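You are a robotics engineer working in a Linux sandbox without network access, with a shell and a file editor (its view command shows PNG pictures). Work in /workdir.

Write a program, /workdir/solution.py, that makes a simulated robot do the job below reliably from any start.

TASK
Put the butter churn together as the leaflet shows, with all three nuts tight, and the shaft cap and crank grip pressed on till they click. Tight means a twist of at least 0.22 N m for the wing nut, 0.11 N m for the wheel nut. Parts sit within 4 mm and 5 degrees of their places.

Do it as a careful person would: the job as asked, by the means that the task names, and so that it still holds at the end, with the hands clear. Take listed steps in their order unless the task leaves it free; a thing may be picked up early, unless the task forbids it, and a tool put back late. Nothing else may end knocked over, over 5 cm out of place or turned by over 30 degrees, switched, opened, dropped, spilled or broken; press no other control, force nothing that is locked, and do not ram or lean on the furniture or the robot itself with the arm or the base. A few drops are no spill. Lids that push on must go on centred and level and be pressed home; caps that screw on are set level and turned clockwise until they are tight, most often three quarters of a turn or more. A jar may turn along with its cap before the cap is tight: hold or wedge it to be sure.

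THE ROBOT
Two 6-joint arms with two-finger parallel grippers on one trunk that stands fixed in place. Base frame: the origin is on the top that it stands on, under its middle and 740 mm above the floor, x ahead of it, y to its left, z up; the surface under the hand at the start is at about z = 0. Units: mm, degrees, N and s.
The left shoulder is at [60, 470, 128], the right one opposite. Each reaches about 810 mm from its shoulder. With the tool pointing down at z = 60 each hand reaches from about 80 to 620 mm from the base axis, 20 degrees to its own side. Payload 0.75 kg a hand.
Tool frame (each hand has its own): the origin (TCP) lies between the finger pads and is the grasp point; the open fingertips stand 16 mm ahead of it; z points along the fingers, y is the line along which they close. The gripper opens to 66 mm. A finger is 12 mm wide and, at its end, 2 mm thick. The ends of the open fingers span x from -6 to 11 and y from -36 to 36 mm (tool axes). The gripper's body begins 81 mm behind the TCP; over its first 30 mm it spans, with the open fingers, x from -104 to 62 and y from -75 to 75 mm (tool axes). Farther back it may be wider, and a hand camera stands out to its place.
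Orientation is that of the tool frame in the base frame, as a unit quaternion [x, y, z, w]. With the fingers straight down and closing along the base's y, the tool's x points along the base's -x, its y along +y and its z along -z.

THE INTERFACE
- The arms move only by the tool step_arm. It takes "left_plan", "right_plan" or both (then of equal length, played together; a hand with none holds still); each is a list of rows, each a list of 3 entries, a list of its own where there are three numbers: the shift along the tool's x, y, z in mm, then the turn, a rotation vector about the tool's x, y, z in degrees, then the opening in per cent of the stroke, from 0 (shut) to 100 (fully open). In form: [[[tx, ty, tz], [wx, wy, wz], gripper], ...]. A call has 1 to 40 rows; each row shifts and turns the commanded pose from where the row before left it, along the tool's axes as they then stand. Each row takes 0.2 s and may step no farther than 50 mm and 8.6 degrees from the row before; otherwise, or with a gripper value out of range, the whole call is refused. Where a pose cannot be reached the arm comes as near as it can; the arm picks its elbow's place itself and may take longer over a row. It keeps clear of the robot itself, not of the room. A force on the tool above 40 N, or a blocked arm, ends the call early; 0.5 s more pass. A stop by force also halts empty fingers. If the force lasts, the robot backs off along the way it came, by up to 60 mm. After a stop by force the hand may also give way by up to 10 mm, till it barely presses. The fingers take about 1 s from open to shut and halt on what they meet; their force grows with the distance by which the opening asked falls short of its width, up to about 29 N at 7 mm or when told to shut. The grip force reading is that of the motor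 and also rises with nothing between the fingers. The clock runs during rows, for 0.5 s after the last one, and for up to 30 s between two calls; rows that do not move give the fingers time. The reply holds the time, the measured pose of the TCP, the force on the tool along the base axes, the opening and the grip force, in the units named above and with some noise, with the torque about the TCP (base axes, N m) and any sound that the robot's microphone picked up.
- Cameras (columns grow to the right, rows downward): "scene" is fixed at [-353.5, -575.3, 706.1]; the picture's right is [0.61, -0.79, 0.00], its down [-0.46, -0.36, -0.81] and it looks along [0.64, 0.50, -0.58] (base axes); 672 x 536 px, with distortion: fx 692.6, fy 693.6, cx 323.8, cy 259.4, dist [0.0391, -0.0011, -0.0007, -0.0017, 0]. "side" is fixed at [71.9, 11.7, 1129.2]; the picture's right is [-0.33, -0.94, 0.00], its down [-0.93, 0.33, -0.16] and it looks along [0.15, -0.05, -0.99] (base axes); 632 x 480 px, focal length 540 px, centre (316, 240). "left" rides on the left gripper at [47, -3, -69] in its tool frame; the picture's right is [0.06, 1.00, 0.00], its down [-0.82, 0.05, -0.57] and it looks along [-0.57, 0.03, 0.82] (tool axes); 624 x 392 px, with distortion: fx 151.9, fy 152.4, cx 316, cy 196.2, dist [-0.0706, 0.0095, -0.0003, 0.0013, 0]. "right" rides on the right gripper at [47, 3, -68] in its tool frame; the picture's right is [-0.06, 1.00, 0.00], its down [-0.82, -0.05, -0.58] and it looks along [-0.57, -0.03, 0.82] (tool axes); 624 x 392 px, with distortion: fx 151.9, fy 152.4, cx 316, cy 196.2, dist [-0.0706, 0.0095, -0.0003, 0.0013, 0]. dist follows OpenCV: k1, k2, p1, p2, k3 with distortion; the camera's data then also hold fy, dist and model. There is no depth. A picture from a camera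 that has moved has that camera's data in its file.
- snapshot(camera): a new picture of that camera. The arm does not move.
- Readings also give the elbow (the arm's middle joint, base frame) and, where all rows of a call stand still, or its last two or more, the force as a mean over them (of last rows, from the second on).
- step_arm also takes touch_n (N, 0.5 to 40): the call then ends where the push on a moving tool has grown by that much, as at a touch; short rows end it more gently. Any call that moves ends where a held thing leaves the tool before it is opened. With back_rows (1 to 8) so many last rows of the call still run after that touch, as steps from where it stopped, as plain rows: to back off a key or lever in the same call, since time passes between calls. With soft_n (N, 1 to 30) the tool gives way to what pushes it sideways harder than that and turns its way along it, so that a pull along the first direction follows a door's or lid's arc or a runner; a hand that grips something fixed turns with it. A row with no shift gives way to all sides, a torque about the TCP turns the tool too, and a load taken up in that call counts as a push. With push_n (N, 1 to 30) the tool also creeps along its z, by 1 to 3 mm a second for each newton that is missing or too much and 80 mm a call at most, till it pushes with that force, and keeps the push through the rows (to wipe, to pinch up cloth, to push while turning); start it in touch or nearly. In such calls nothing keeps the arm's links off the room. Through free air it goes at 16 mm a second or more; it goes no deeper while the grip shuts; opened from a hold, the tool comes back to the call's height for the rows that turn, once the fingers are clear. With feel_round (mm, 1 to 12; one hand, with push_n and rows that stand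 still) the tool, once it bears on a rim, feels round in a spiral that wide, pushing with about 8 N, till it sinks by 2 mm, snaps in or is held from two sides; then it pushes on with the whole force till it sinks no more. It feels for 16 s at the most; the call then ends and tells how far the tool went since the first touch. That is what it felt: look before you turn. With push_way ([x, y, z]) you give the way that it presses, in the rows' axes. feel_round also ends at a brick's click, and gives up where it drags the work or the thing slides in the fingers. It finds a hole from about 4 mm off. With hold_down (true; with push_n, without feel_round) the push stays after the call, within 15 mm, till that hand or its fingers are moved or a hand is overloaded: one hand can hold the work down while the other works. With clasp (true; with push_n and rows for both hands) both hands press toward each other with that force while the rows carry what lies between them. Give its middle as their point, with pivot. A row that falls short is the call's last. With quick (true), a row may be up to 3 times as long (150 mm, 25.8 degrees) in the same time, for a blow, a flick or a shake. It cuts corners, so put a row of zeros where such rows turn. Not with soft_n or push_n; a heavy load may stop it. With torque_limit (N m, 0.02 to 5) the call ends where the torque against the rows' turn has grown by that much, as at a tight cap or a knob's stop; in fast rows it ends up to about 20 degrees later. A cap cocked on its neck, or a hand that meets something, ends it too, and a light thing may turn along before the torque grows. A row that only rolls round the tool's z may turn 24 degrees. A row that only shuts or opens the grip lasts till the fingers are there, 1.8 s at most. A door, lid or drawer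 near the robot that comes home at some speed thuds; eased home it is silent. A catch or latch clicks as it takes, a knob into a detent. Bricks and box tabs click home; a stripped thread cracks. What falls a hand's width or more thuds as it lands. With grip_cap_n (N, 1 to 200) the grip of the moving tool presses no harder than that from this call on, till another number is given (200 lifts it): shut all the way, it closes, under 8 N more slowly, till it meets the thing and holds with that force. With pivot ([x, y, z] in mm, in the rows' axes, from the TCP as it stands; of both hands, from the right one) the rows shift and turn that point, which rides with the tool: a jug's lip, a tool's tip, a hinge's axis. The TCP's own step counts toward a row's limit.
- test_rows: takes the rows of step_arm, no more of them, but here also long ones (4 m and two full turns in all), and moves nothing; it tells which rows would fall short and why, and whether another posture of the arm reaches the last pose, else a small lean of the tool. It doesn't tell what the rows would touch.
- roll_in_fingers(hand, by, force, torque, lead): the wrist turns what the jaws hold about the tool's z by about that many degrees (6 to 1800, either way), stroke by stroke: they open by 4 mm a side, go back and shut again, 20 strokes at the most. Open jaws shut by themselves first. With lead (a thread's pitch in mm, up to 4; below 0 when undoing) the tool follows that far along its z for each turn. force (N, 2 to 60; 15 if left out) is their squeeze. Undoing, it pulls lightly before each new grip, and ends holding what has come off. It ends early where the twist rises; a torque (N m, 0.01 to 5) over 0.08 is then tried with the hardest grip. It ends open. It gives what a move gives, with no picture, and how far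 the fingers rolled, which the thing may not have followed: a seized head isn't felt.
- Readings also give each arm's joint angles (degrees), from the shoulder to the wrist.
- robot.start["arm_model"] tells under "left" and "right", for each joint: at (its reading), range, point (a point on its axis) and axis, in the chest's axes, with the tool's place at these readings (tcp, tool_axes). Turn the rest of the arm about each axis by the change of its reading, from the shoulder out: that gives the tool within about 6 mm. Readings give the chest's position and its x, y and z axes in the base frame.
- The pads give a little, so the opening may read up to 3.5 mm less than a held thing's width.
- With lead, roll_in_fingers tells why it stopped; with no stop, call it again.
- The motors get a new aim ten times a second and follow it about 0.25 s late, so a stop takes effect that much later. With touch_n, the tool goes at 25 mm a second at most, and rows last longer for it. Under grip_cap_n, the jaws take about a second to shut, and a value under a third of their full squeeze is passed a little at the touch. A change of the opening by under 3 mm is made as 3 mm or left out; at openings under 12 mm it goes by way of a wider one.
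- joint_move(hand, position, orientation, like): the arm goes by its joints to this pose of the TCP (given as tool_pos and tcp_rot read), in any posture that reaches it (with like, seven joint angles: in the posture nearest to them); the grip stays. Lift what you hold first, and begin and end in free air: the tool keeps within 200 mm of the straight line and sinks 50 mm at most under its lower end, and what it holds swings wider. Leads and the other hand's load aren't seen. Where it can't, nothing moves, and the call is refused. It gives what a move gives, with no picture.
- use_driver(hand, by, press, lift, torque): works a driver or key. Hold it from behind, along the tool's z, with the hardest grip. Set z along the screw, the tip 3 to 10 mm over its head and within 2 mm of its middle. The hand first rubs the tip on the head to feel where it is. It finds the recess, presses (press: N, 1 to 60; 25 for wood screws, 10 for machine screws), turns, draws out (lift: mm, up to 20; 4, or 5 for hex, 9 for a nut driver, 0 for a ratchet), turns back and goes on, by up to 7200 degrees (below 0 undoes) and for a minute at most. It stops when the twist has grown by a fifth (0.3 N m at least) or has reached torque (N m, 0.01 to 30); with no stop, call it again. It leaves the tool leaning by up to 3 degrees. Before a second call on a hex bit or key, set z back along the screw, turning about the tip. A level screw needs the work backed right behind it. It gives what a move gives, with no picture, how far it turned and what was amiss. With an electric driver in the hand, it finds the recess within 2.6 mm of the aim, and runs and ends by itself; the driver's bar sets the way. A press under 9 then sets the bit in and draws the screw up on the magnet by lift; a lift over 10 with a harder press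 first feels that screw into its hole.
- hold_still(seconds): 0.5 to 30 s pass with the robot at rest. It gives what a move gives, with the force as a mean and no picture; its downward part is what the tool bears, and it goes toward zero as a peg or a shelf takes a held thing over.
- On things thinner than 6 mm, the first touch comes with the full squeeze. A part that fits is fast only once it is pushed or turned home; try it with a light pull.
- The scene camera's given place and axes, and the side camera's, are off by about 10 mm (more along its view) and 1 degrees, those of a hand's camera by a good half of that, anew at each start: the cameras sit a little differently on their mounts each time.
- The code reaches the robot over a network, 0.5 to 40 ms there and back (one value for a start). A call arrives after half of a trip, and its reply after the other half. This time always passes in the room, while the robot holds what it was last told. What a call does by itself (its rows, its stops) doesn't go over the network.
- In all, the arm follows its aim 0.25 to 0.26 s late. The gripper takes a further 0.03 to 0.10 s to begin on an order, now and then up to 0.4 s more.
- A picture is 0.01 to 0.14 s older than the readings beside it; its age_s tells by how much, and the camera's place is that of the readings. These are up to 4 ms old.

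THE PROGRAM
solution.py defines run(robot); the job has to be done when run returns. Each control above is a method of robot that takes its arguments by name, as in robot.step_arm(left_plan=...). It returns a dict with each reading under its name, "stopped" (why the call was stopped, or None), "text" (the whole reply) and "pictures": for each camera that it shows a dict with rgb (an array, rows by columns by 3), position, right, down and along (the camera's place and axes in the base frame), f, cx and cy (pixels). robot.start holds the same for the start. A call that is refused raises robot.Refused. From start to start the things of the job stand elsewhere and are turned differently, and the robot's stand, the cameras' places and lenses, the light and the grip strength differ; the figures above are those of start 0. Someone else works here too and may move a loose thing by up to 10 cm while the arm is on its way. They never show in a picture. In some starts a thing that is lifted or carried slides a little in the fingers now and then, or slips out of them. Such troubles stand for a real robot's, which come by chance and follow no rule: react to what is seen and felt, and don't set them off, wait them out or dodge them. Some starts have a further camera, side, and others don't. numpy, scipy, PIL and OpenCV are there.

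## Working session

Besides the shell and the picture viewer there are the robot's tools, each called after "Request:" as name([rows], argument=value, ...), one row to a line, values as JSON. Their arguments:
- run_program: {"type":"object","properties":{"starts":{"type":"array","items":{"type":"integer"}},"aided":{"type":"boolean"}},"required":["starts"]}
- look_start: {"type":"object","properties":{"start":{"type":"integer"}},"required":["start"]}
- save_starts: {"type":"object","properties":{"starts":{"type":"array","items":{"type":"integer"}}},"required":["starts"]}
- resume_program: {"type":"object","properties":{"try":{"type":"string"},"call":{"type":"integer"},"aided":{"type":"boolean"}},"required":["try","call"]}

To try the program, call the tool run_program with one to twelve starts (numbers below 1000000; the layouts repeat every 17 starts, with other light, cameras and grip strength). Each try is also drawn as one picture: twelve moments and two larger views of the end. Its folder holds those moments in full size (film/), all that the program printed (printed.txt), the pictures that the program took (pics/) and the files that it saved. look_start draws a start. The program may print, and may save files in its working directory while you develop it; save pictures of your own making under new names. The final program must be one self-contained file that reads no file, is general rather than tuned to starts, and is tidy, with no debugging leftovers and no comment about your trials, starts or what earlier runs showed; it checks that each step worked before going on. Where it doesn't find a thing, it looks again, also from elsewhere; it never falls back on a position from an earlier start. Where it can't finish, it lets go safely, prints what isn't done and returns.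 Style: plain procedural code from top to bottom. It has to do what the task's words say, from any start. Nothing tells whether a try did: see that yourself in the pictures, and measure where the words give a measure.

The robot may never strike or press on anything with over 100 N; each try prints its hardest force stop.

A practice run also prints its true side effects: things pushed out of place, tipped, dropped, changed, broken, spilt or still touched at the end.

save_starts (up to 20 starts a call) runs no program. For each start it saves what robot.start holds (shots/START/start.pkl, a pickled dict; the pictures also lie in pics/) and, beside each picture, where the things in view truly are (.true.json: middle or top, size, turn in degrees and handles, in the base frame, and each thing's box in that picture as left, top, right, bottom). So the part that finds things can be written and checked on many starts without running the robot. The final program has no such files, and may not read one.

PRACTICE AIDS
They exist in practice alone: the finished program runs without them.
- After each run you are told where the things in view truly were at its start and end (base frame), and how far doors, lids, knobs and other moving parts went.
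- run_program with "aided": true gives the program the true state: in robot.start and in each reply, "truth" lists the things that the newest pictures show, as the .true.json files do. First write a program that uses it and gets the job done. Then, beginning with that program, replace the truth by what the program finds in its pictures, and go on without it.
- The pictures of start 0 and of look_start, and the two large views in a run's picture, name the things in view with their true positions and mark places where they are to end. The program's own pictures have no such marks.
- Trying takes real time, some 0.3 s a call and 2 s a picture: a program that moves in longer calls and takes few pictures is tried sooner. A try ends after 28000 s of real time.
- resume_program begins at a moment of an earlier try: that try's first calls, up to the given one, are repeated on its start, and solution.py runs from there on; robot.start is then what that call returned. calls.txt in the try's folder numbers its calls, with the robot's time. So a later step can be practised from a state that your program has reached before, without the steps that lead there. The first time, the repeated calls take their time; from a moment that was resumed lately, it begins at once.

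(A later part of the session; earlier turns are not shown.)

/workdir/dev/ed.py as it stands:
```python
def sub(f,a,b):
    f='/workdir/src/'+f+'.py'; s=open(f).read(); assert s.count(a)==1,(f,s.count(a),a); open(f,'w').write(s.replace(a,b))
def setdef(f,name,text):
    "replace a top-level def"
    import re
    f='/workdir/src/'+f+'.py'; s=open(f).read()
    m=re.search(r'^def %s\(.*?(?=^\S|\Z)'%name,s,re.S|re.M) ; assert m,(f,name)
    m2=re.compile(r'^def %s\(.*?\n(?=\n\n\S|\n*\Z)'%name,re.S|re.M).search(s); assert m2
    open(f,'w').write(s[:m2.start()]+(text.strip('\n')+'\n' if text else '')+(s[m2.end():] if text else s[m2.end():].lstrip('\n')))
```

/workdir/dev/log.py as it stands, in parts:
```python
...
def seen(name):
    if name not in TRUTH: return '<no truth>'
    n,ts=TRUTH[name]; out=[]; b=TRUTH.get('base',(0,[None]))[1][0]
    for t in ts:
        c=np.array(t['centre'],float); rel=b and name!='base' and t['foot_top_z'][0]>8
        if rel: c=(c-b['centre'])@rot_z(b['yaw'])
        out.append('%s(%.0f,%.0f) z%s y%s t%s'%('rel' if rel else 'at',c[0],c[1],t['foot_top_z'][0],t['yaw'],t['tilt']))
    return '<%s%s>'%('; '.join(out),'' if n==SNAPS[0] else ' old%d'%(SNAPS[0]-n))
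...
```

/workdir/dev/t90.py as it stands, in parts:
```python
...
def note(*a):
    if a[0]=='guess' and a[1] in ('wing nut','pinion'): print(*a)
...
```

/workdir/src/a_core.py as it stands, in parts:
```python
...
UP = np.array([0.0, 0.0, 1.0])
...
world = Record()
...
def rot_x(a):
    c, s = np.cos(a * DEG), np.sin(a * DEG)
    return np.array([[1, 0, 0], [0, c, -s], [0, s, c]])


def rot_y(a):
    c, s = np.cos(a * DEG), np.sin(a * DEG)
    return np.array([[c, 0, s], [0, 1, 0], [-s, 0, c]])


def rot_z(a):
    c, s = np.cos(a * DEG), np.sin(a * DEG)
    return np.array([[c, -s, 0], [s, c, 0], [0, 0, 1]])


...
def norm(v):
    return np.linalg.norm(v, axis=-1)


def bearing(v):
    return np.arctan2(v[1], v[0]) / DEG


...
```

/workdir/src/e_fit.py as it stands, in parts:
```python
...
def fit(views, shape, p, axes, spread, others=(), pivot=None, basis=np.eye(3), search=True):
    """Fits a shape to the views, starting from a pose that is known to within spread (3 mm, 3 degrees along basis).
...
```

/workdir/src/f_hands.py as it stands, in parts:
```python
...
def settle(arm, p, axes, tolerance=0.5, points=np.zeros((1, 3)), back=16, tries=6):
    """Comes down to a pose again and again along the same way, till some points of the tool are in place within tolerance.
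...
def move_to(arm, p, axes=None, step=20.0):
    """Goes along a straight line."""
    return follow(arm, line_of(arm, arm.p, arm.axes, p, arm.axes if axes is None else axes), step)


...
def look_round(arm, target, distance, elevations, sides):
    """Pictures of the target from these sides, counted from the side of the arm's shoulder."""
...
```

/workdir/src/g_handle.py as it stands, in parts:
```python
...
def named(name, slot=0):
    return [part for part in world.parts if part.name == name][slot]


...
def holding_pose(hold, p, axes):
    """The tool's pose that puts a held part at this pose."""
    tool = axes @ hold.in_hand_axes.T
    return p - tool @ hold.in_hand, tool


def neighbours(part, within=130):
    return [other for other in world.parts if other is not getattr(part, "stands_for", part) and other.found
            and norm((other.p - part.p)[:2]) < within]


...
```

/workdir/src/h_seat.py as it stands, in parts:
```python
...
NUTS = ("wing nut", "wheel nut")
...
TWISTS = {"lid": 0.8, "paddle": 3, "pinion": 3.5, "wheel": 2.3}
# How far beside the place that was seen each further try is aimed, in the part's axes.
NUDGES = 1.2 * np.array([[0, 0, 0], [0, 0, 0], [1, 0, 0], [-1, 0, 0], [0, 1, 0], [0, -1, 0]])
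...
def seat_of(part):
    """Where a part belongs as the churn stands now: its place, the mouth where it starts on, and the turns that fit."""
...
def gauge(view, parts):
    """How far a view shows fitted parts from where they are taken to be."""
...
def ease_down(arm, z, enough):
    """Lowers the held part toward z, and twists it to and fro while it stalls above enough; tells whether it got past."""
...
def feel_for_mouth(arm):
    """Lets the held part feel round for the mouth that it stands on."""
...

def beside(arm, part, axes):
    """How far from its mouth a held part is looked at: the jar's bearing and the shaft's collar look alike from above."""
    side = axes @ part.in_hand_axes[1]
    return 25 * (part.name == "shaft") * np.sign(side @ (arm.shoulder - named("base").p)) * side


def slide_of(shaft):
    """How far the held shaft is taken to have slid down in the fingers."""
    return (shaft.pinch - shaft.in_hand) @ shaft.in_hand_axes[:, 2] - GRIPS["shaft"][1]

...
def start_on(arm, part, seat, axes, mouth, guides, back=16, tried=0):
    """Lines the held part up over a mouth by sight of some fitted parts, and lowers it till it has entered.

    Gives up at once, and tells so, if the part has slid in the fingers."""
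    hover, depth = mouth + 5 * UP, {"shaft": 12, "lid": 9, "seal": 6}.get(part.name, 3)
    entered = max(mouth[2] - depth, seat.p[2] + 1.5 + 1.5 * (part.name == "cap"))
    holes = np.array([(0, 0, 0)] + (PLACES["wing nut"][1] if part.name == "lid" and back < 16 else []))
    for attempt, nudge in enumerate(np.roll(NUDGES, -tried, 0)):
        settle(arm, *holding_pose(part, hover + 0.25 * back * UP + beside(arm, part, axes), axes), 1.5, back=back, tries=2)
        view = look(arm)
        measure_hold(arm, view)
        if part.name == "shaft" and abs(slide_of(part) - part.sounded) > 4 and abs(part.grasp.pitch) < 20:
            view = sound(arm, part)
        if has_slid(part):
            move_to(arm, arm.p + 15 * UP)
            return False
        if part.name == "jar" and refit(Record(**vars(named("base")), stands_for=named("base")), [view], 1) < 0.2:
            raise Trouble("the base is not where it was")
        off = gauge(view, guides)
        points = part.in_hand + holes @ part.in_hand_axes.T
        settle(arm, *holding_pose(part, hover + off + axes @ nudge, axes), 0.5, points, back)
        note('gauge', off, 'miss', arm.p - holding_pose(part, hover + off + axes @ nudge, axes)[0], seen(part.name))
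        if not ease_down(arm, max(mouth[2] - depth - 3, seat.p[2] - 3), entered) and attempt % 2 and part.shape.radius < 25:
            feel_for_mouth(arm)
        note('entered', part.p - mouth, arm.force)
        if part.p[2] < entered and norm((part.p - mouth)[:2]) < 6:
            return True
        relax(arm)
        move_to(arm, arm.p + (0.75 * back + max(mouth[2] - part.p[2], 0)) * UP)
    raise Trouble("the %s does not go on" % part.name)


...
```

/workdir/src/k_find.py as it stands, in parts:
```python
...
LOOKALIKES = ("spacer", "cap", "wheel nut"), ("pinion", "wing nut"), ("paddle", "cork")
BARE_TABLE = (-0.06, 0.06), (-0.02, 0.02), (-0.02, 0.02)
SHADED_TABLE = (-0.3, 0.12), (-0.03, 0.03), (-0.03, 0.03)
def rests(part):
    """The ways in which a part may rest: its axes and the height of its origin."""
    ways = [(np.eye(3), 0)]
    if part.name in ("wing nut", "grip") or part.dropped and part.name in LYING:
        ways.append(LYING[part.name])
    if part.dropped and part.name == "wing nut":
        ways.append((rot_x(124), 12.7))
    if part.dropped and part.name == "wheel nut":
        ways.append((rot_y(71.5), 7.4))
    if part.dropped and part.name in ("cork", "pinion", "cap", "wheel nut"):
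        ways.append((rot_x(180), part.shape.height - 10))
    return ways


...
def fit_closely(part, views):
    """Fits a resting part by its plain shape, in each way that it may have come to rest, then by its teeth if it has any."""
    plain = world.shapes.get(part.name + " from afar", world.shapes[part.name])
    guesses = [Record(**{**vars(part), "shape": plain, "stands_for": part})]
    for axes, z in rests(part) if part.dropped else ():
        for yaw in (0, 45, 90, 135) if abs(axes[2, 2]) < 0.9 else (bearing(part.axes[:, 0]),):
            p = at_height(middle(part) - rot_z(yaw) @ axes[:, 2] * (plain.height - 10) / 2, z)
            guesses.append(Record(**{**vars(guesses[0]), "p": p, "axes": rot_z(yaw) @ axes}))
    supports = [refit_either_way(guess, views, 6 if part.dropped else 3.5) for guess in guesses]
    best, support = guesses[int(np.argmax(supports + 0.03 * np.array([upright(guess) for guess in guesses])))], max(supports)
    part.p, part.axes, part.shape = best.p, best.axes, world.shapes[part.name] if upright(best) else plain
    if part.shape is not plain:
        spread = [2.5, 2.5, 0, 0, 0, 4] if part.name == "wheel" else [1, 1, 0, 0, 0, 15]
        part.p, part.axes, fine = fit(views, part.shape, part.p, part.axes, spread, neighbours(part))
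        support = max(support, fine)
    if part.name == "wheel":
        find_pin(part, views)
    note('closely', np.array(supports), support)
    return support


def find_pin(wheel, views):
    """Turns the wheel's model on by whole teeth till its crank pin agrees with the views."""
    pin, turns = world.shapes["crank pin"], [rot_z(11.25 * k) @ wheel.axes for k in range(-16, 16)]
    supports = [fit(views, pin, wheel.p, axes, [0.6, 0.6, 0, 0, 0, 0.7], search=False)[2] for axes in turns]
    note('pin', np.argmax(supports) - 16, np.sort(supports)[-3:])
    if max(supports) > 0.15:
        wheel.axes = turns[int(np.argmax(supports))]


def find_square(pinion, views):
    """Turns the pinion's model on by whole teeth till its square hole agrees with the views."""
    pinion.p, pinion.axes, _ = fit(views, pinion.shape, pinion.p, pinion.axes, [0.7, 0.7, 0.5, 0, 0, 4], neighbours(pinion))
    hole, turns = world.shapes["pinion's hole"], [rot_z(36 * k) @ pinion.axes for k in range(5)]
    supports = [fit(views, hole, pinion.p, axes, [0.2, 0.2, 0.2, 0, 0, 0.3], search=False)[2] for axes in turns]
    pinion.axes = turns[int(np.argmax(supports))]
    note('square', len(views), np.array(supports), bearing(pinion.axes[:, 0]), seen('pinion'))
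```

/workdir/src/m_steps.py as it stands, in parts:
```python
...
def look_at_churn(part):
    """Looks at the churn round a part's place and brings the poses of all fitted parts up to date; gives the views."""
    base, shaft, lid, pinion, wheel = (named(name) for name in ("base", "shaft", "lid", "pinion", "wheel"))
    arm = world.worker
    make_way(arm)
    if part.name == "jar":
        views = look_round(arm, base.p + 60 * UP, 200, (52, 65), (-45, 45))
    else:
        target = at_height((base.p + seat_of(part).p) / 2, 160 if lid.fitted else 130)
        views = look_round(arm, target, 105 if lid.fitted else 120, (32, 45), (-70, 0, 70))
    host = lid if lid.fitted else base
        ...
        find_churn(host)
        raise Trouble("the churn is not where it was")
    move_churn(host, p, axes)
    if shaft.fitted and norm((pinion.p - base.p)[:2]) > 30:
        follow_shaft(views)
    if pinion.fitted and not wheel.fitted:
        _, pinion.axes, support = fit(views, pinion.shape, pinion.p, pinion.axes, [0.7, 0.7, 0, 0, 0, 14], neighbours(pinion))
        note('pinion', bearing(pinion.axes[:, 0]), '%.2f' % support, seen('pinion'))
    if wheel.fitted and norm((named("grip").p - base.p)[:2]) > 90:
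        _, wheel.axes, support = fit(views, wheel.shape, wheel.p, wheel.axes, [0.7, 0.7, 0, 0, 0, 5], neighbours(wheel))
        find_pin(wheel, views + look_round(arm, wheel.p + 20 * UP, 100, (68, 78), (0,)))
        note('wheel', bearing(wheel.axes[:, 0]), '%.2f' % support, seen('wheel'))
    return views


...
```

```bash
cd /workdir; mkdir -p old/src_057; cp src/* old/src_057/; cat dev/ed.py; cat > /tmp/e.py <<'E'
exec(open('/workdir/dev/ed.py').read())
setdef('k_find','find_pin','''def find_pin(wheel, views):
    """Turns the wheel's model on by whole teeth till its crank pin agrees with the views; tells whether the pin is seen."""
    pin, turns = world.shapes["crank pin"], [rot_z(11.25 * k) @ wheel.axes for k in range(-16, 16)]
    supports = [fit(views, pin, wheel.p, axes, [0.6, 0.6, 0, 0, 0, 0.7], neighbours(wheel), search=False)[2] for axes in turns]
    second, best = np.sort(supports)[-2:]
    note('pin', np.argmax(supports) - 16, np.sort(supports)[-3:])
    if best < max(0.12, 1.3 * second):
        return False
    wheel.axes = turns[int(np.argmax(supports))]
    return True


def follow_wheel(views):
    """Brings the turn of the wheel on its axle up to date; tells whether its crank pin is seen."""
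    wheel = named("wheel")
    p, axes, _ = fit(views, wheel.shape, wheel.p, wheel.axes, [1, 1, 0, 0, 0, 5], neighbours(wheel))
    shown = Record(p=p, axes=axes, stands_for=wheel)
    pin_seen, wheel.axes = find_pin(shown, views), shown.axes
    note('wheel', bearing(wheel.axes[:, 0]), seen('wheel'))
    return pin_seen
''')
sub('m_steps','''    if wheel.fitted and norm((named("grip").p - base.p)[:2]) > 90:
        _, wheel.axes, support = fit(views, wheel.shape, wheel.p, wheel.axes, [0.7, 0.7, 0, 0, 0, 5], neighbours(wheel))
        find_pin(wheel, views + look_round(arm, wheel.p + 20 * UP, 100, (68, 78), (0,)))
        note('wheel', bearing(wheel.axes[:, 0]), '%.2f' % support, seen('wheel'))
''','''    if wheel.fitted and not (grip.found and grip.p[2] > 155):
        follow_wheel(views + look_round(arm, wheel.p + 20 * UP, 100, (68, 78), (0,)))
''')
sub('m_steps','''    base, shaft, lid, pinion, wheel = (named(name) for name in ("base", "shaft", "lid", "pinion", "wheel"))''',
'''    base, shaft, lid, pinion, wheel, grip = (named(name) for name in ("base", "shaft", "lid", "pinion", "wheel", "grip"))''')
setdef('h_seat','beside','''def beside(arm, part, axes):
    """How far from its mouth a held part is looked at.

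    The jar's bearing and the shaft's collar look alike from above, and the grip would hide its pin."""
    side = axes @ part.in_hand_axes[1]
    if part.name == "grip":
        return 18 * np.copysign(1, side @ named("wheel").axes[:, 0]) * side
    return 25 * (part.name == "shaft") * np.sign(side @ (arm.shoulder - named("base").p)) * side
''')
sub('h_seat','''    hover, depth = mouth + 5 * UP, {"shaft": 12, "lid": 9, "seal": 6}.get(part.name, 3)
''','''    depth = {"shaft": 12, "lid": 9, "seal": 6}.get(part.name, 3)
''')
sub('h_seat','''        settle(arm, *holding_pose(part, hover + 0.25 * back * UP + beside(arm, part, axes), axes), 1.5, back=back, tries=2)
''','''        settle(arm, *holding_pose(part, mouth + (5 + back / 4) * UP + beside(arm, part, axes), axes), 1.5, back=back, tries=2)
''')
sub('h_seat','''        off = gauge(view, guides)
        points = part.in_hand + holes @ part.in_hand_axes.T
        settle(arm, *holding_pose(part, hover + off + axes @ nudge, axes), 0.5, points, back)
        note('gauge', off, 'miss', arm.p - holding_pose(part, hover + off + axes @ nudge, axes)[0], seen(part.name))
        if not ease_down(arm, max(mouth[2] - depth - 3, seat.p[2] - 3), entered) and attempt % 2 and part.shape.radius < 25:
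            feel_for_mouth(arm)
''','''        if part.name == "grip":
            follow_wheel([view])
            mouth, expected = seat_of(part).mouth, mouth
            if norm(mouth - expected) > 4:
                move_to(arm, arm.p + 15 * UP)
                continue
        hover = mouth + 5 * UP + gauge(view, guides) + axes @ nudge
        settle(arm, *holding_pose(part, hover, axes), 0.5, part.in_hand + holes @ part.in_hand_axes.T, back)
        note('gauge', hover - mouth, 'miss', arm.p - holding_pose(part, hover, axes)[0], seen(part.name))
        if not ease_down(arm, max(mouth[2] - depth - 3, seat.p[2] - 3), entered) and attempt % 2 and part.name in FELT_FOR:
            feel_for_mouth(arm)
''')
sub('h_seat','''# How far beside the place that was seen''','''# The parts that may feel round for their mouth; the grip would only push the wheel round.
FELT_FOR = NUTS + ("cork", "pinion", "cap", "spacer")
# How far beside the place that was seen''')
sub('k_find','''    if part.dropped and part.name == "wing nut":
        ways.append((rot_x(124), 12.7))
    if part.dropped and part.name == "wheel nut":
        ways.append((rot_y(71.5), 7.4))
''','''    if part.dropped and part.name in PROPPED:
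        ways.append(PROPPED[part.name])
''')
sub('k_find','''BARE_TABLE =''','''# How some parts may come to rest aslant: their axes and the height of their origin.
PROPPED = {"wing nut": (rot_x(124), 12.7), "wheel nut": (rot_y(71.5), 7.4), "pinion": (rot_y(135), 16.9)}
BARE_TABLE =''')
E
python3 /tmp/e.py; cat src/c_motion.py
```

```text
def sub(f,a,b):
    f='/workdir/src/'+f+'.py'; s=open(f).read(); assert s.count(a)==1,(f,s.count(a),a); open(f,'w').write(s.replace(a,b))
def setdef(f,name,text):
    "replace a top-level def"
    import re
    f='/workdir/src/'+f+'.py'; s=open(f).read()
    m=re.search(r'^def %s\(.*?(?=^\S|\Z)'%name,s,re.S|re.M) ; assert m,(f,name)
    m2=re.compile(r'^def %s\(.*?\n(?=\n\n\S|\n*\Z)'%name,re.S|re.M).search(s); assert m2
    open(f,'w').write(s[:m2.start()]+(text.strip('\n')+'\n' if text else '')+(s[m2.end():] if text else s[m2.end():].lstrip('\n')))
# ---------------------------------------------------------------- keeping clear

def rod(a, b, radius, spacing=None):
    """Balls (x, y, z, radius) along a line."""
    a, b = np.array(a, float), np.array(b, float)
    steps = int(norm(b - a) / (spacing or max(radius, 6))) + 2
    return np.c_[np.linspace(a, b, steps), np.full(steps, radius)]


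def hoop(radius, z, thickness, centre=(0, 0)):
    """Balls round a level circle."""
    a = np.linspace(0, 2 * np.pi, int(2 * np.pi * radius / max(1.3 * thickness, 7)) + 3)[:-1]
    return np.c_[centre[0] + radius * np.cos(a), centre[1] + radius * np.sin(a), 0 * a + z, 0 * a + thickness]


def moved(balls, p, axes):
    return np.c_[balls[:, :3] @ axes.T + p, balls[:, 3]]


TRUNK = np.vstack([rod((-10, 0, 60), (-175, 0, 570), 34), hoop(30, 20, 28, (-10, 0)), hoop(20, 65, 28, (-10, 0))])


def arm_balls(arm):
    elbow = arm.shoulder + forward(arm.q)[2]
    wrist = arm.p - WRIST * arm.axes[:, 2]
    hand = np.vstack([rod((-70, 0, -115), (25, 0, -105), 50), rod((0, -45, -95), (0, 45, -95), 42),
                      rod((0, -30, 0), (0, 30, 0), 20), rod((0, -35, -45), (0, 35, -45), 32)])
    return np.vstack([rod(arm.shoulder, elbow, 50), rod(elbow, wrist, 45), rod(wrist, wrist + 90 * arm.axes[:, 2], 45),
                      moved(hand, arm.p, arm.axes)])


def fixtures():
    balls = [TRUNK, world.leaflet_balls]
    for arm in world.arms:
        foot = arm.shoulder[:2]
        balls += [hoop(85, -5, 25, foot), hoop(40, 45, 40, foot), rod((*foot, 80), (*foot, 140), 60)]
    return np.vstack(balls)


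def things(but=None):
    """The fixtures and all parts that lie about or are fitted, as balls."""
    skipped = [getattr(but, "stands_for", but)] + [arm.held for arm in world.arms]
    return np.vstack([fixtures()] + [moved(part.shape.balls, part.p, part.axes) for part in world.parts
                                     if part.found and not any(part is other for other in skipped)])


def obstacles(arm):
    """Everything that this arm must not touch, as balls."""
    return np.vstack([things()] + [arm_balls(other) for other in world.arms if other is not arm])


def box_gap(points, low, high):
    d = np.maximum(np.array(low) - points, points - np.array(high))
    return norm(np.maximum(d, 0)) + np.minimum(d.max(1), 0)


def line_gap(points, a, b):
    t = np.clip((points - a) @ (b - a) / ((b - a) @ (b - a)), 0, 1)
    return norm(points - a - t[:, None] * (b - a))


def hand_gap(local, opening):
    """Distance of points, given in tool axes, from the hand."""
    x, y, z = local.T
    back = np.clip(16 - z, 0, 97)
    sides = np.c_[abs(x - PAD) - 5 - 0.25 * back,
                  np.maximum(opening / 2 - abs(y), 0.92 * (abs(y) - opening / 2 - 3 - 0.42 * back)),
                  np.maximum(z - 16, -81 - z)]
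    fingers = norm(np.maximum(sides, 0)) + np.minimum(sides.max(1), 0)
    return np.minimum.reduce([fingers, box_gap(local, (-35, -75, -115), (35, 75, -81)),
                              box_gap(local, (-106, -40, -160), (35, 40, -81)),
                              box_gap(local, (30, -16, -110), (66, 16, -52)),
                              box_gap(local, (-45, -45, -235), (45, 45, -110))])


def clearance(arm, q, balls, opening=None, load=None):
    """The least distance of arm, hand and load (balls in tool axes) from the obstacles; of the hand's body from the table."""
    p, axes = true_pose(arm, q)
    elbow, wrist = arm.shoulder + forward(q)[2], p - WRIST * axes[:, 2]
    tall = balls[(balls[:, 2] > 150) & (norm(balls[:, :2] - arm.shoulder[:2]) > 100)]
    links = np.minimum(line_gap(tall[:, :3], arm.shoulder, elbow) - 50, line_gap(tall[:, :3], elbow, wrist) - 42) - tall[:, 3]
    near = balls[norm(balls[:, :3] - (p + wrist) / 2) < 300]
    local = (near[:, :3] - p) @ axes
    corners = np.array([[35, 75, -81], [35, -75, -81], [-35, 75, -81], [-35, -75, -81], [-106, 40, -81], [-106, -40, -81],
                        [66, 16, -52], [66, -16, -52]])
    gaps = [links, hand_gap(local, opening or max(arm.grip, arm.opening)) - near[:, 3], corners @ axes[2] + p[2]]
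    if load is not None:
        gaps.append((norm(local[:, None] - load[:, :3]) - near[:, 3:] - load[:, 3]).ravel())
    return np.concatenate(gaps).min()


def within_reach(arm, p, axes, stretch=596, spare=0):
    q = joints_for(arm, p, axes)
    return (230 - 10 * spare < norm(p - WRIST * axes[:, 2] - arm.shoulder) < stretch
            and (q > JOINT_LOW - spare).all() and (q < JOINT_HIGH + spare).all())


def load_balls(arm):
    return None if arm.held is None else moved(arm.held.shape.balls, arm.held.in_hand, arm.held.in_hand_axes)


# ---------------------------------------------------------------- moving

STIFFNESS = np.array([43, 265, 227, 10, 37, 10.4]) * DEG
SLACK = np.array([0.25, 0.45, 0.45, 0.25, 0.2, 0.3])
CRUISE = 45  # the least height of hand and load on their way


def sag(q):
    """How far the joints hang from their aims under the arm's weight."""
    p, axes, elbow = forward(q)
    out = polar(1, q[0])
    return np.array([0, 0.0019 * (p - 100 * axes[:, 2]) @ out, 0.0016 * (p - 100 * axes[:, 2] - elbow) @ out, 0, 0, 0])


def percent(opening):
    return float(np.clip(opening / 0.66, 0, 100))


def rows_through(arm, aims, step=40.0):
    """Rows that take the arm's aim through these joint angles."""
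    rows, last = [], arm.aim
    p0, axes0, _ = forward(last)
    for aim in aims:
        p1, axes1, _ = forward(aim)
        count = max(norm(p1 - p0) / step, norm(rot_vector(axes0.T @ axes1)) / 7.5, abs(aim - last).max() / 9)
        count = max(int(np.ceil(count * 1.1 - 0.1)), 1)
        for q in np.linspace(last, aim, count + 1)[1:]:
            p1, axes1, _ = forward(q)
            rows.append([(axes0.T @ (p1 - p0)).tolist(), rot_vector(axes0.T @ axes1).tolist(), percent(arm.grip)])
            p0, axes0 = p1, axes1
        last = aim
    return rows


def drive(arm, aims, step=40.0, still=0, **options):
    """Takes the arm's aim through these joint angles; gives the reason if it was stopped."""
    rows = rows_through(arm, aims, step) + [[[0, 0, 0], [0, 0, 0], percent(arm.grip)]] * still
    arm.rows += len(rows)
    for first in range(0, len(rows), 40):
        take_readings(world.robot.step_arm(**{arm.name + "_plan": rows[first:first + 40]}, **options))
        if world.reply["stopped"]:
            arm.aim, arm.rows = arm.q.copy(), np.inf
            note('STOPPED', arm.name, world.reply["stopped"], arm.p, arm.force)
            check_hold(arm)
            return world.reply["stopped"]
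    if len(aims):
        arm.aim = np.array(aims[-1])
    check_hold(arm)
    return None


def check_hold(arm):
    """Notices when the held part has left the fingers."""
    part, told = arm.held, re.search("left the|leaves|slip", world.reply["stopped"] or "")
    if part and arm.grip == 0 and (told or arm.opening < max(0.5 * part.width - 2, 1)):
        note('SLIP', part.name, arm.opening, arm.p, 'base', named("base").p, seen(part.name))
        carry_along(arm)
        arm.held, part.found, part.dropped = None, False, True
        raise Trouble("the %s has slipped out of the fingers" % part.name)


def reset_aim(arm):
    """Makes the aim of an arm in free air known again: a stop, a row that falls short, or a long run of rows puts it off."""
    if arm.rows < 200:
        return
    aim = arm.q - sag(arm.q)
    p, axes, _ = forward(aim)
    try:
        take_readings(world.robot.joint_move(hand=arm.name, position=(p + arm.shoulder).tolist(),
                                             orientation=Rotation.from_matrix(axes).as_quat().tolist(),
                                             like=world.reply[arm.name + "_joint angles"]))
    except world.robot.Refused:
        note('REFUSED')
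        return
    arm.aim, arm.rows, arm.settled = aim, np.inf if world.reply["stopped"] else 0, (arm.q, np.zeros(6))
    check_hold(arm)


def set_fingers(arm, opening, **options):
    arm.grip = opening
    return drive(arm, [], still=2, **options)


def line_of(arm, p0, axes0, p1, axes1, spacing=15.0):
    """Joint angles along a straight line of the tool."""
    turn = rot_vector(axes0.T @ axes1)
    count = int(max(norm(p1 - p0) / spacing, norm(turn) / 7)) + 1
    return [joints_for(arm, p0 + t * (p1 - p0), axes0 @ rot(t * turn)) for t in np.linspace(0, 1, count + 1)[1:]]


def follow(arm, path, step=40.0, still=1, **options):
    """Moves the arm through these joint angles, with its sag and its joints' friction allowed for."""
    aims, last = [], arm.q
    for q in path:
        aims.append(q - sag(q) + SLACK * np.clip((q - last) / 0.15, -1, 1))
        last = q
    return drive(arm, aims, step, still, **options)


def raised(arm, q, z):
    """The way from a pose straight up to height z, drawn in toward the shoulder where the reach ends."""
    p, axes = true_pose(arm, q)
    path = []
    for level in np.linspace(p[2], z, int(max(z - p[2], 0) / 35) + 2)[1:] if z > p[2] + 1 else ():
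        wrist = at_height(p, level) - WRIST * axes[:, 2] - arm.shoulder
        room = np.sqrt(max(592 ** 2 - wrist[2] ** 2, 1))
        path.append(joints_for(arm, at_height(p, level) - polar(max(norm(wrist[:2]) - room, 0), bearing(wrist)), axes))
    return path


def route(arm, start, goal, margin=14, ceiling=400):
    """The lowest clear way between two sets of joint angles, or None."""
    balls, load = obstacles(arm), load_balls(arm)
    ends = [(true_pose(arm, q)[0], clearance(arm, q, balls, load=load)) for q in (start, goal)]
    lowest = min(p[2] for p, _ in ends)

    def clear(q):
        p, axes = true_pose(arm, q)
        need = min([margin] + [min(gap - 2.5 + 0.3 * norm(p - end), max(gap, 0) - 2.5 + 0.1 * norm(p - end))
                               for end, gap in ends])
        bottom = p[2] - 22 if load is None else min(p[2] - 22, (load[:, :3] @ axes[2] - load[:, 3]).min() + p[2])
        away = min(norm((p - end)[:2]) for end, _ in ends)
        return (clearance(arm, q, balls, load=load) > need and (q > JOINT_LOW - 4).all() and (q < JOINT_HIGH + 4).all()
                and (away < 8 or bottom > min(CRUISE, 18 + 0.3 * away)))

    for drawn_in in (False, True) if ceiling > 300 else (False,):
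        for z in (0, *np.arange(lowest + 30, ceiling, 35)):
            corners = [start] + raised(arm, start, z)
            down = raised(arm, goal, z)[::-1] + [goal]
            if drawn_in:
                tucked = inverse(polar(270, 0, max(z, 200) - arm.shoulder[2]), facing(0))
                corners += [np.r_[corners[-1][0], tucked[1:5], corners[-1][5]], np.r_[down[0][0], tucked[1:5], down[0][5]]]
            corners += down
            path = []
            for a, b in zip(corners, corners[1:]):
                count = int(max(norm(forward(a)[0] - forward(b)[0]) / 34, abs(a - b).max() / 6)) + 1
                path += list(np.linspace(a, b, 4 * count + 1)[1:])
                if count > 1 and load is not None:
                    path = path[:-4 * count] + [a] * 4 + path[-4 * count:] + [b] * 4
            if all(clear(q) for q in path[7::8] + path[3::8] + path[1::4] + path[::2] * (load is not None)):
                return path[3::4]
    return None


def detour(arm, goal):
    """A way to some joint angles by a station somewhere in the open, or None."""
    balls, load = obstacles(arm), load_balls(arm)
    for _ in range(150):
        q = world.dice.uniform(np.minimum(arm.q, goal) - 25, np.maximum(arm.q, goal) + 25)
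        p, axes = true_pose(arm, q)
        if p[2] > 150 and within_reach(arm, p, axes) and clearance(arm, q, balls, load=load) > 20:
            out = route(arm, arm.q, q, 10)
            onward = out and route(arm, q, goal, 10)
            if onward:
                note('detour', p)
                return out + onward
    return None


def way_length(*corners):
    return norm(np.diff(corners, axis=0) * [3, 3, 3, 1, 1, 0.7]).sum()


def stations(arm, start, goal, level):
    """Joint angles at which hand and load stand in the open at a level, those nearest to the way first."""
    poses, balls, load = [], obstacles(arm), load_balls(arm)
    for between in np.linspace(start, goal, 3):
        for swing in np.arange(-100, 30, 7) * np.sign(arm.shoulder[1]):
            axes = rot_z(swing - between[0]) @ true_pose(arm, between)[1]
            poses += [(at_height(arm.shoulder + polar(radius, swing), level), axes) for radius in range(230, 580, 45)]
    joints = [joints_for(arm, *pose) for pose in poses if within_reach(arm, *pose)]
    joints.sort(key=lambda q: way_length(start, q, goal))
    return list(islice((q for q in joints if clearance(arm, q, balls, load=load) > 20), 70))


def low_route(arm, start, goal):
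    """A way that keeps a load near the table, where it could not fall far: straight or by one or two stations; or None."""
    ends = [true_pose(arm, q) for q in (start, goal)]
    if not arm.held or max((p + axes @ arm.held.in_hand)[2] for p, axes in ends) > 70:
        return None
    for level in max(p[2] for p, _ in ends) + np.array([30, 65]):
        corners = [start, goal]
        leg = cache(lambda a, b: route(arm, corners[a], corners[b], 10, level + 10))
        if leg(0, 1):
            return leg(0, 1)
        corners += stations(arm, start, goal, level)
        pairs = sorted(product(range(2, len(corners)), repeat=2),
                       key=lambda pair: way_length(start, corners[pair[0]], corners[pair[1]], goal) + 40 * len(set(pair)))
        for a, b in islice(((a, b) for a, b in pairs if leg(b, 1) and leg(0, a)), 30):
            if a == b or leg(a, b):
                note('stations', level, true_pose(arm, corners[a])[0], true_pose(arm, corners[b])[0])
                return leg(0, a) + (leg(a, b) if a != b else []) + leg(b, 1)
    return None


def go(arm, path):
    """Follows a way through free air; tells whether the arm got to its end."""
    stopped = follow(arm, path, 45)
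    astray = abs(arm.q - path[-1]).max() > 4
    if astray:
        note('ASTRAY', arm.q - path[-1], path[-1], world.reply["text"][:300].replace("\n", " "))
        arm.rows = np.inf
    reset_aim(arm)
    return not (stopped or astray)


def travel(arm, p, axes):
    """Goes to a pose round the obstacles."""
    goal = joints_for(arm, p, axes)
    for _ in range(2):
        path = low_route(arm, arm.q, goal) or route(arm, arm.q, goal) or route(arm, arm.q, goal, margin=7) or detour(arm, goal)
        if path is None:
            break
        if go(arm, path):
            return
    raise Trouble("no clear way for the %s arm" % arm.name)
```

```bash
cd /workdir; cat dev/slips.sh; for d in runs/04[4-9]_* runs/05[0-7]_*; do [ -f $d/notes.txt ] || continue; grep -q INJECT $d/notes.txt && continue; n=$(grep -c "=====" $d/notes.txt); [ $n -lt 3 ] && continue; s=$(grep -E " SLIP " $d/notes.txt | sed -E 's/.*SLIP ([a-z ]+) [-0-9.]+ \[ *([-0-9.]+) +([-0-9.]+) +([-0-9.]+).*/\1@\4/' | tr '\n' ';'); echo "${d#runs/} $(tail -1 $d/printed.txt | cut -c1-70) :: $s"; done | grep -v "DONE.*:: $" ; for d in runs/055*; do echo $d $(grep -h slipped $d/printed.txt | sed 's/Trying again: the //; s/ has slipped.*//' | tr '\n' ';'); done
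```

```text
#!/bin/bash
for d in /workdir/runs/$1*; do echo "$(basename $d): $(grep -h 'TROUBLE' $d/notes.txt | sed 's/^[0-9|]* TROUBLE the //; s/ of the fingers//; s/fingers have not got hold of the/no-hold/' | cut -c1-40 | uniq -c | awk '{n=$1; $1=""; printf "%s%s;", $0, (n>1?" x" n:"")}' | cut -c1-${W:-400}) => $(tail -1 $d/printed.txt | cut -c1-60)"; done
044_start44 FAILED 9 the wing nut Missing('the wing nut is not to be found') :: 
044_start45 FAILED 6 the seal Trouble('the seal cannot be taken') :: seal@45.39;seal@147.72;seal@47.04;seal@158.16;
044_start46 DONE clock 3286 cpu 146 real 2187 :: wheel@54.95;wheel@116.22;
044_start47 FAILED 5 the paddle Missing('the paddle is not to be found') :: paddle@160.29;
044_start48 FAILED 17 the grip Trouble('the grip has to be put on anew') :: 
044_start49 FAILED 9 the wing nut Missing('the wing nut is not to be found') :: lid@146.48;
044_start51 FAILED 8 the wing nut Trouble('the fingers have not got hold of the wi :: wing nut@31.81;
044_start52 FAILED 3 the shaft KeyError('shaft') :: 
044_start53 FAILED 6 the seal Missing('the seal is not to be found') :: 
044_start54 FAILED 9 the wing nut Trouble('the fingers have not got hold of the wi :: 
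046_start44 FAILED 16 the wheel nut Trouble('the wheel nut cannot be taken') :: 
046_start45 DONE clock 3202 cpu 166 real 2108 :: shaft@186.41;
046_start47 FAILED 9 the wing nut Trouble('the churn is not where it was') :: 
046_start48 FAILED 17 the grip Trouble('the grip cannot be taken') :: 
046_start49 DONE clock 2726 cpu 122 real 1832 :: wing nut@38.23;
046_start51 FAILED 16 the wheel nut Trouble('the churn is not where it was') :: 
046_start52 FAILED 8 the wing nut Trouble('the wing nut is not where it was') :: wing nut@43.77;
046_start53 FAILED 4 the paddle Missing('the paddle is not to be found') :: 
046_start54 FAILED 17 the grip Trouble('the grip cannot be taken') :: 
046_start56 DONE clock 2936 cpu 131 real 1908 :: wing nut@79.57;
046_start58 DONE clock 3534 cpu 183 real 2207 :: wing nut@74.04;grip@245.88;
047_start59 FAILED 16 the wheel nut Missing('the wheel nut is not to be found') :: wing nut@280.72;
047_start63 DONE clock 2967 cpu 159 real 2011 :: grip@148.06;
047_start64 DONE clock 2617 cpu 112 real 1704 :: jar@201.75;
047_start68 FAILED 3 the shaft KeyError('shaft') :: 
047_start69 FAILED 3 the shaft KeyError('shaft') :: 
047_start72 FAILED 13 the cap Trouble('the churn is not where it was') :: 
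048_start70 FAILED 13 the cap Trouble('the cap cannot be made out') :: 
048_start71 DONE clock 3501 cpu 257 real 2423 :: wheel@52.37;
048_start74 FAILED 17 the grip Trouble('the grip has to be put on anew') :: 
048_start78 FAILED 8 the wing nut Trouble('the wing nut cannot be taken') :: 
048_start85 FAILED 17 the grip Trouble('the grip cannot be taken') :: 
049_start82 DONE clock 3344 cpu 207 real 2375 :: wing nut@19.78;wheel@89.95;
049_start83 FAILED 3 the shaft Missing('the shaft is not in its holder') :: 
049_start84 DONE clock 2866 cpu 169 real 2067 :: wing nut@89.52;wheel nut@215.4;
049_start94 FAILED 16 the wheel nut Trouble('the wheel nut cannot be made out') :: 
052_start106 FAILED 13 the cap Trouble('the cap cannot be taken') :: 
052_start97 DONE clock 2873 cpu 124 real 1866 :: seal@110.95;
053_start113 DONE clock 3138 cpu 170 real 2156 :: wing nut@44.33;
056_start145 DONE clock 3123 cpu 226 real 1908 :: wing nut@115.11;
056_start150 FAILED 3 the shaft Missing('the shaft is not in its holder') :: 
057_start152 DONE clock 2894 cpu 191 real 2311 :: wheel nut@231.02;
057_start154 DONE clock 3136 cpu 245 real 2481 :: wing nut@40.96;wheel@49.55;wheel@47.23;
057_start156 FAILED 12 the pinion Trouble('the pinion cannot be made out') :: pinion@115.18;
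057_start160 FAILED 17 the grip Trouble('the grip is not where it was') :: lid@155.94;lid@60.2;
runs/055_start140 wing nut;
runs/055_start141
runs/055_start142
runs/055_start143
runs/055_start144
runs/055_start145 wing nut;
runs/055_start146
runs/055_start147
runs/055_start148
runs/055_start149
runs/055_start150 jar;
runs/055_start151
```

```bash
cd /workdir; cat src/j_survey.py src/b_calib.py; sed -n 1,222p src/a_core.py | grep -n -E "^def |^[A-Z_, ]+ =|^class " 
```

```text
# ---------------------------------------------------------------- the first look round

HIGH = 350
# Poses of the hand: bearing and distance from the shoulder, height, yaw, pitch and roll.
MAIN_POSES = ((0, 280, 230, 60, 0, 0), (0, 480, 230, 0, 20, 0), (-15, 400, 260, -90, 0, 15),
              (-20, 520, 225, 40, 25, 0), (-30, 300, 225, -40, -12, 0), (-40, 450, 240, 90, 0, -15),
              (-45, 540, 225, -20, 15, 10), (-55, 330, 260, 20, 10, 18), (-62, 500, 225, -80, 5, 0),
              (-70, 540, 230, 60, 12, -12), (-80, 380, 225, 110, 0, 0), (-90, 280, 240, -30, 15, -15))
BACK_POSES = ((-105, 360, 230, 20, 15, 0), (-120, 420, 230, -40, 20, 0), (-130, 300, 240, 30, 10, 0),
              (-150, 300, 230, 70, 15, 0))
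LEAFLET_POSES = ((-62, 400, HIGH, 50, 10), (-33, 390, HIGH, -3, 32))
LEAFLET_LEAN, LEAFLET_WIDTH, LEAFLET_HEIGHT = 0.5, 430, 280


def survey_pose(arm, out, radius, z, yaw=0, pitch=0, roll=0):
    """A pose given for the left arm, by its bearing and distance from the shoulder; mirrored for the right one."""
    side = np.sign(arm.shoulder[1])
    axes = rot_z(side * out) @ rot_y(-pitch) @ rot_x(side * roll) @ facing(side * yaw)
    return at_height(arm.shoulder + polar(radius, side * out), z), axes


def rise(arm):
    """Lifts the hand straight up over everything, leaning it outward where the reach ends."""
    path, out = [], bearing(arm.p - arm.shoulder)
    for z in np.linspace(arm.p[2], max(HIGH, arm.p[2]), 8)[1:]:
        for pitch in range(0, 60, 2):
            axes = rot_z(out) @ rot_y(-pitch) @ rot_z(-out) @ arm.axes
            if within_reach(arm, at_height(arm.p, z), axes, 590):
                path.append(joints_for(arm, at_height(arm.p, z), axes))
                break
    follow(arm, path)


def go_high(arm, p, axes):
    goal = joints_for(arm, p, axes)
    path = np.linspace(arm.q, goal, int(abs(goal - arm.q).max() / 10) + 2)[1:]
    if follow(arm, [(raised(arm, q, HIGH) or [q])[-1] for q in path], 45):
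        raise Trouble(world.reply["stopped"])


def track_corners(first, second):
    """Rays to the corners that two pictures from nearly the same place share."""
    one, two = (cv2.cvtColor(view.rgb, cv2.COLOR_RGB2GRAY) for view in (first, second))
    corners = cv2.goodFeaturesToTrack(one, 900, 0.01, 4)
    there, found, _ = cv2.calcOpticalFlowPyrLK(one, two, corners, None, winSize=(13, 13), maxLevel=3)
    back = cv2.calcOpticalFlowPyrLK(two, one, there, None, winSize=(13, 13), maxLevel=3)[0]
    good = (found[:, 0] > 0) & (norm(back - corners)[:, 0] < 0.7)
    return (first, camera_rays(first, corners[good])), (second, camera_rays(second, there[good]))


def leaflet_tracks(arm):
    """Corners seen in pairs of pictures from high up."""
    tracks = []
    for out, *rest in LEAFLET_POSES:
        pair = []
        for step in (0, 4.5):
            go_high(arm, *survey_pose(arm, out + step, *rest))
            pair.append(look(arm))
        tracks.append(track_corners(*pair))
    go_high(arm, *survey_pose(arm, 0, 250, HIGH))
    return tracks


def triangulate(one, two):
    (first, a), (second, b) = one, two
    a, b = a @ first.frame.T, b @ second.frame.T
    across = np.cross(a, b)
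    size = np.maximum(norm(across), 1e-6)
    depth = (np.cross(second.eye - first.eye, b) * across).sum(1) / size ** 2
    good = (depth > 60) & (abs(across @ (second.eye - first.eye)) / size < 0.01 * depth)
    return (first.eye + a * depth[:, None])[good]


def find_leaflet(tracks, slack):
    """Finds the leaning sheet among the corners that stand above the table, and marks it and its stand as obstacles."""
    points = np.vstack([triangulate(*track) for track in tracks])
    points = points[(points[:, 2] > 40) & (points[:, 2] < LEAFLET_HEIGHT + slack) & (norm(points[:, :2] - [300, 0]) < 600)]
    best = np.zeros(0, int), 0, 0
    for yaw in range(-100, 101):
        offsets = points @ polar(1, yaw, -LEAFLET_LEAN)
        counts = (abs(offsets - offsets[:, None]) < slack).sum(1)
        if len(points) and counts.max() > len(best[0]):
            near = np.flatnonzero(abs(offsets - offsets[counts.argmax()]) < slack)
            best = near, yaw, np.median(offsets[near])
    near, yaw, offset = best
    if len(near) < 40:
        raise Trouble("the leaflet's stand is not found")
    along = points[near] @ polar(1, yaw + 90)
    middle = np.percentile(along[abs(along - np.median(along)) < LEAFLET_WIDTH * 0.8], [1.5, 98.5]).mean()
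    side = LEAFLET_WIDTH / 2 - 10
    balls = [rod((22 + LEAFLET_LEAN * z, -side, z), (22 + LEAFLET_LEAN * z, side, z), 20, 28)
             for z in range(0, LEAFLET_HEIGHT, 25)]
    balls += [rod((150, y, 0), (150, y, 250), 20, 40) for y in (-150, 150)]
    balls += [rod((x, -side, -10), (x, side, -10), 20, 50) for x in (70, 120, 170)]
    world.leaflet_balls = moved(np.vstack(balls), rot_z(yaw) @ [offset, middle, 0], rot_z(yaw)) + [0, 0, 0, 2 * slack - 12]
    note('leaflet', len(points), len(near), yaw, offset, middle)


def survey_views(arm, poses, margin):
    """Pictures from these poses, or from as much above them as the obstacles ask for."""
    views = []
    for pose in poses:
        low = joints_for(arm, *survey_pose(arm, *pose))
        for q in [low] + raised(arm, low, HIGH):
            path = (within_reach(arm, *true_pose(arm, q), 599) and clearance(arm, q, obstacles(arm)) > margin
                    and route(arm, arm.q, q, margin))
            if path:
                go(arm, path)
                views.append(look(arm))
                find_table(views[-1])
                break
    return views
# ---------------------------------------------------------------- calibration on the grain of the table

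CELL = 2.5
MAP_CORNER = np.array([-420.0, -760.0])
MAP = np.dstack(np.meshgrid(np.arange(MAP_CORNER[0], 800, CELL), np.arange(MAP_CORNER[1], 760, CELL), [0.0],
                            indexing="ij")).astype(np.float32)
ERROR_SPREAD = np.r_[3, 1, 2, 3, 3, 3, 2, 2, 2, 0.3, 0.3, 0.35, 0.35, 0.35, 6, 6, 6]


def map_pixels(points):
    return (points[..., 1::-1] - MAP_CORNER[::-1]) / CELL


def find_table(view):
    """Marks the pixels that show bare table, and measures the table's colour."""
    logs = np.log(blur(view.rgb.astype(np.float32), 1.0) + 4)
    light = logs.mean(2)
    hue = logs - light[..., None]
    slope = np.hypot(cv2.Sobel(light, cv2.CV_32F, 1, 0), cv2.Sobel(light, cv2.CV_32F, 0, 1)) / 8
    spots = MAP[::4, ::4].reshape(-1, 3)
    spots = spots[(norm(spots - view.eye) < 1.5 * view.eye[2] + 60) & (norm(spots - [300, 0, 0]) < 560)]
    pixels = project(view, spots)
    pixels = pixels[sample(slope, pixels, 1) < 0.02]
    if len(pixels) < 20:
        pixels = np.argwhere(slope < 0.02)[::7, ::-1]
    lights, hues = sample(light, pixels), sample(hue, pixels)
    plain = (lights > np.percentile(lights, 85) - 0.7) & (norm(hues) < np.percentile(norm(hues), 25) + 0.15)
    if not plain.any():
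        plain[:] = True
    view.table_light, view.table_hue = np.median(lights[plain]), np.median(hues[plain], 0)
    bare = (abs(light - view.table_light) < 0.6) & (norm(hue - view.table_hue) < 0.06) & (slope < 0.024)
    view.bare = cv2.morphologyEx(bare.astype(np.uint8), cv2.MORPH_OPEN, np.ones((5, 5), np.uint8))


def table_grain(view):
    """The fine pattern of the table as the view shows it, laid out on the map, and where it is known."""
    pixels = project(view, MAP)
    pixels[norm(MAP - view.eye) > 2.2 * view.eye[2]] = -9
    known = cv2.erode(view.bare, np.ones((5, 5), np.uint8)).astype(np.float32)
    known = (sample(known, pixels) > 0.99).astype(np.float32)
    light = sample(np.log(view.rgb.astype(np.float32).mean(2) + 4), pixels)
    grain = masked_blur(light, known, 0.9) - masked_blur(light, known, 4.5)
    return np.clip(grain, -0.04, 0.04) * known, known


def match_grain(first, second, reach, half=12):
    """Pairs of table points, as two views place them, that show the same patch of grain."""
    (a, a_known), (b, b_known) = first, second
    size, edge = 2 * half + 1, half + reach
    shared = cv2.blur(a_known * b_known, (size, size))[edge:-edge:half + 4, edge:-edge:half + 4]
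    pairs = []
    for i, j in np.argwhere(shared > 0.7) * (half + 4) + edge:
        inner, outer = np.s_[i - half:i + half + 1, j - half:j + half + 1], np.s_[i - edge:i + edge + 1, j - edge:j + edge + 1]
        sums = [cv2.matchTemplate(u, v, cv2.TM_CCORR) for u, v in (
            (b[outer], a[inner]), (b[outer] ** 2, a_known[inner]), (b_known[outer], a[inner] ** 2))]
        score = sums[0] / np.sqrt(np.maximum(sums[1], 2e-3) * np.maximum(sums[2], 2e-3))
        u, v = np.unravel_index(score.argmax(), score.shape)
        if score[u, v] > 0.55 and 0 < u < 2 * reach and 0 < v < 2 * reach:
            pairs.append([[i, j], [i + u - reach + peak_offset(score[u - 1:u + 2, v]),
                                   j + v - reach + peak_offset(score[u, v - 1:v + 2])]])
    pairs = np.array(pairs, float).reshape(-1, 2, 2) * CELL + MAP_CORNER
    return np.concatenate([pairs, np.zeros((len(pairs), 2, 1))], 2)


def peak_offset(three):
    return 0.5 * (three[0] - three[2]) / np.minimum(three[0] + three[2] - 2 * three[1], -1e-9)


def calibrate(views, rounds):
    """Finds both arms' errors from the table patches that several views share; gives the median misfit in mm."""
    for reach, partners in rounds:
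        grains = [table_grain(view) for view in views]
        coarse = np.array([known[::6, ::6].ravel() for _, known in grains])
        overlap = coarse @ coarse.T
        couples = set()
        for i, view in enumerate(views):
            own = [j for j in np.argsort(-overlap[i]) if j != i and views[j].arm is view.arm]
            other = [j for j in np.argsort(-overlap[i]) if views[j].arm is not view.arm]
            couples |= {(min(i, j), max(i, j)) for j in own[:2 * partners:2] + other[:partners // 2]}
        links = []
        for i, j in sorted(couples):
            pairs = match_grain(grains[i], grains[j], reach)
            if len(pairs) > 3:
                links.append([(views[k], camera_rays(views[k], project(views[k], pairs[:, n])))
                              for n, k in enumerate((i, j))])
        if len(links) < len(views) / 2:
            raise Trouble("the table shows too little grain to calibrate on")

        def misfit(x):
            for view in views:
                place_camera(view, x[:17] if view.arm is world.arms[0] else x[17:])
            gaps = [on_level(*one) - on_level(*two) for one, two in links]
            return np.concatenate(gaps)[:, :2]

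        spread = np.tile(ERROR_SPREAD, 2)
        x = np.concatenate([arm.errors for arm in world.arms])
        for scale in (reach, reach / 2, reach / 4, reach / 4):
            weight = 1 / np.sqrt(1 + (norm(misfit(x))[:, None] / scale) ** 2) / 2
            x = least_squares(lambda y: np.r_[(weight * misfit(y)).ravel(), y / spread], x, max_nfev=3).x
        gap = np.median(norm(misfit(x)))
        for arm, errors in zip(world.arms, (x[:17], x[17:])):
            arm.errors = errors
    for arm in world.arms:
        arm.p, arm.axes = true_pose(arm, arm.q)
    return gap


13:HANDS = ("left", "right")
14:UP = np.array([0.0, 0.0, 1.0])
15:DEG = np.pi / 180
19:class Trouble(Exception):
23:class Missing(Trouble):
29:def rot(vector):
34:def rot_x(a):
39:def rot_y(a):
44:def rot_z(a):
49:def rot_vector(matrix):
53:def norm(v):
57:def bearing(v):
61:def wrap(angle, period=360):
65:def polar(radius, angle, z=0.0):
69:def at_height(p, z):
73:def facing(yaw, pitch=0.0):
80:UPPER_ARM = np.array([59.55, 0.0, 300.0])
81:FOREARM, WRIST = 300.0, 199.8
82:PAD = 3.5  # the middle of the finger pads lies this far along the tool's x
83:FLANGE = rot_y(90)
84:JOINT_LOW = np.array([-168, -70, -74, -120, 14, -165])
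85:JOINT_HIGH = np.array([168, 66, 80, 120, 121, 165])
88:def forward(q):
97:def inverse(p, axes):
109:def true_pose(arm, q, errors=None):
117:def joints_for(arm, p, axes):
124:def take_readings(reply):
135:def set_up(robot):
153:def picture_axes(camera):
158:def place_camera(view, errors=None):
167:def make_view(arm, camera):
177:def look(arm):
181:def project(view, points):
194:def camera_rays(view, pixels):
200:def on_level(view, rays, z=0.0):
206:def sample(image, pixels, outside=0):
215:def blur(image, sigma):
219:def masked_blur(image, mask, sigma):
```

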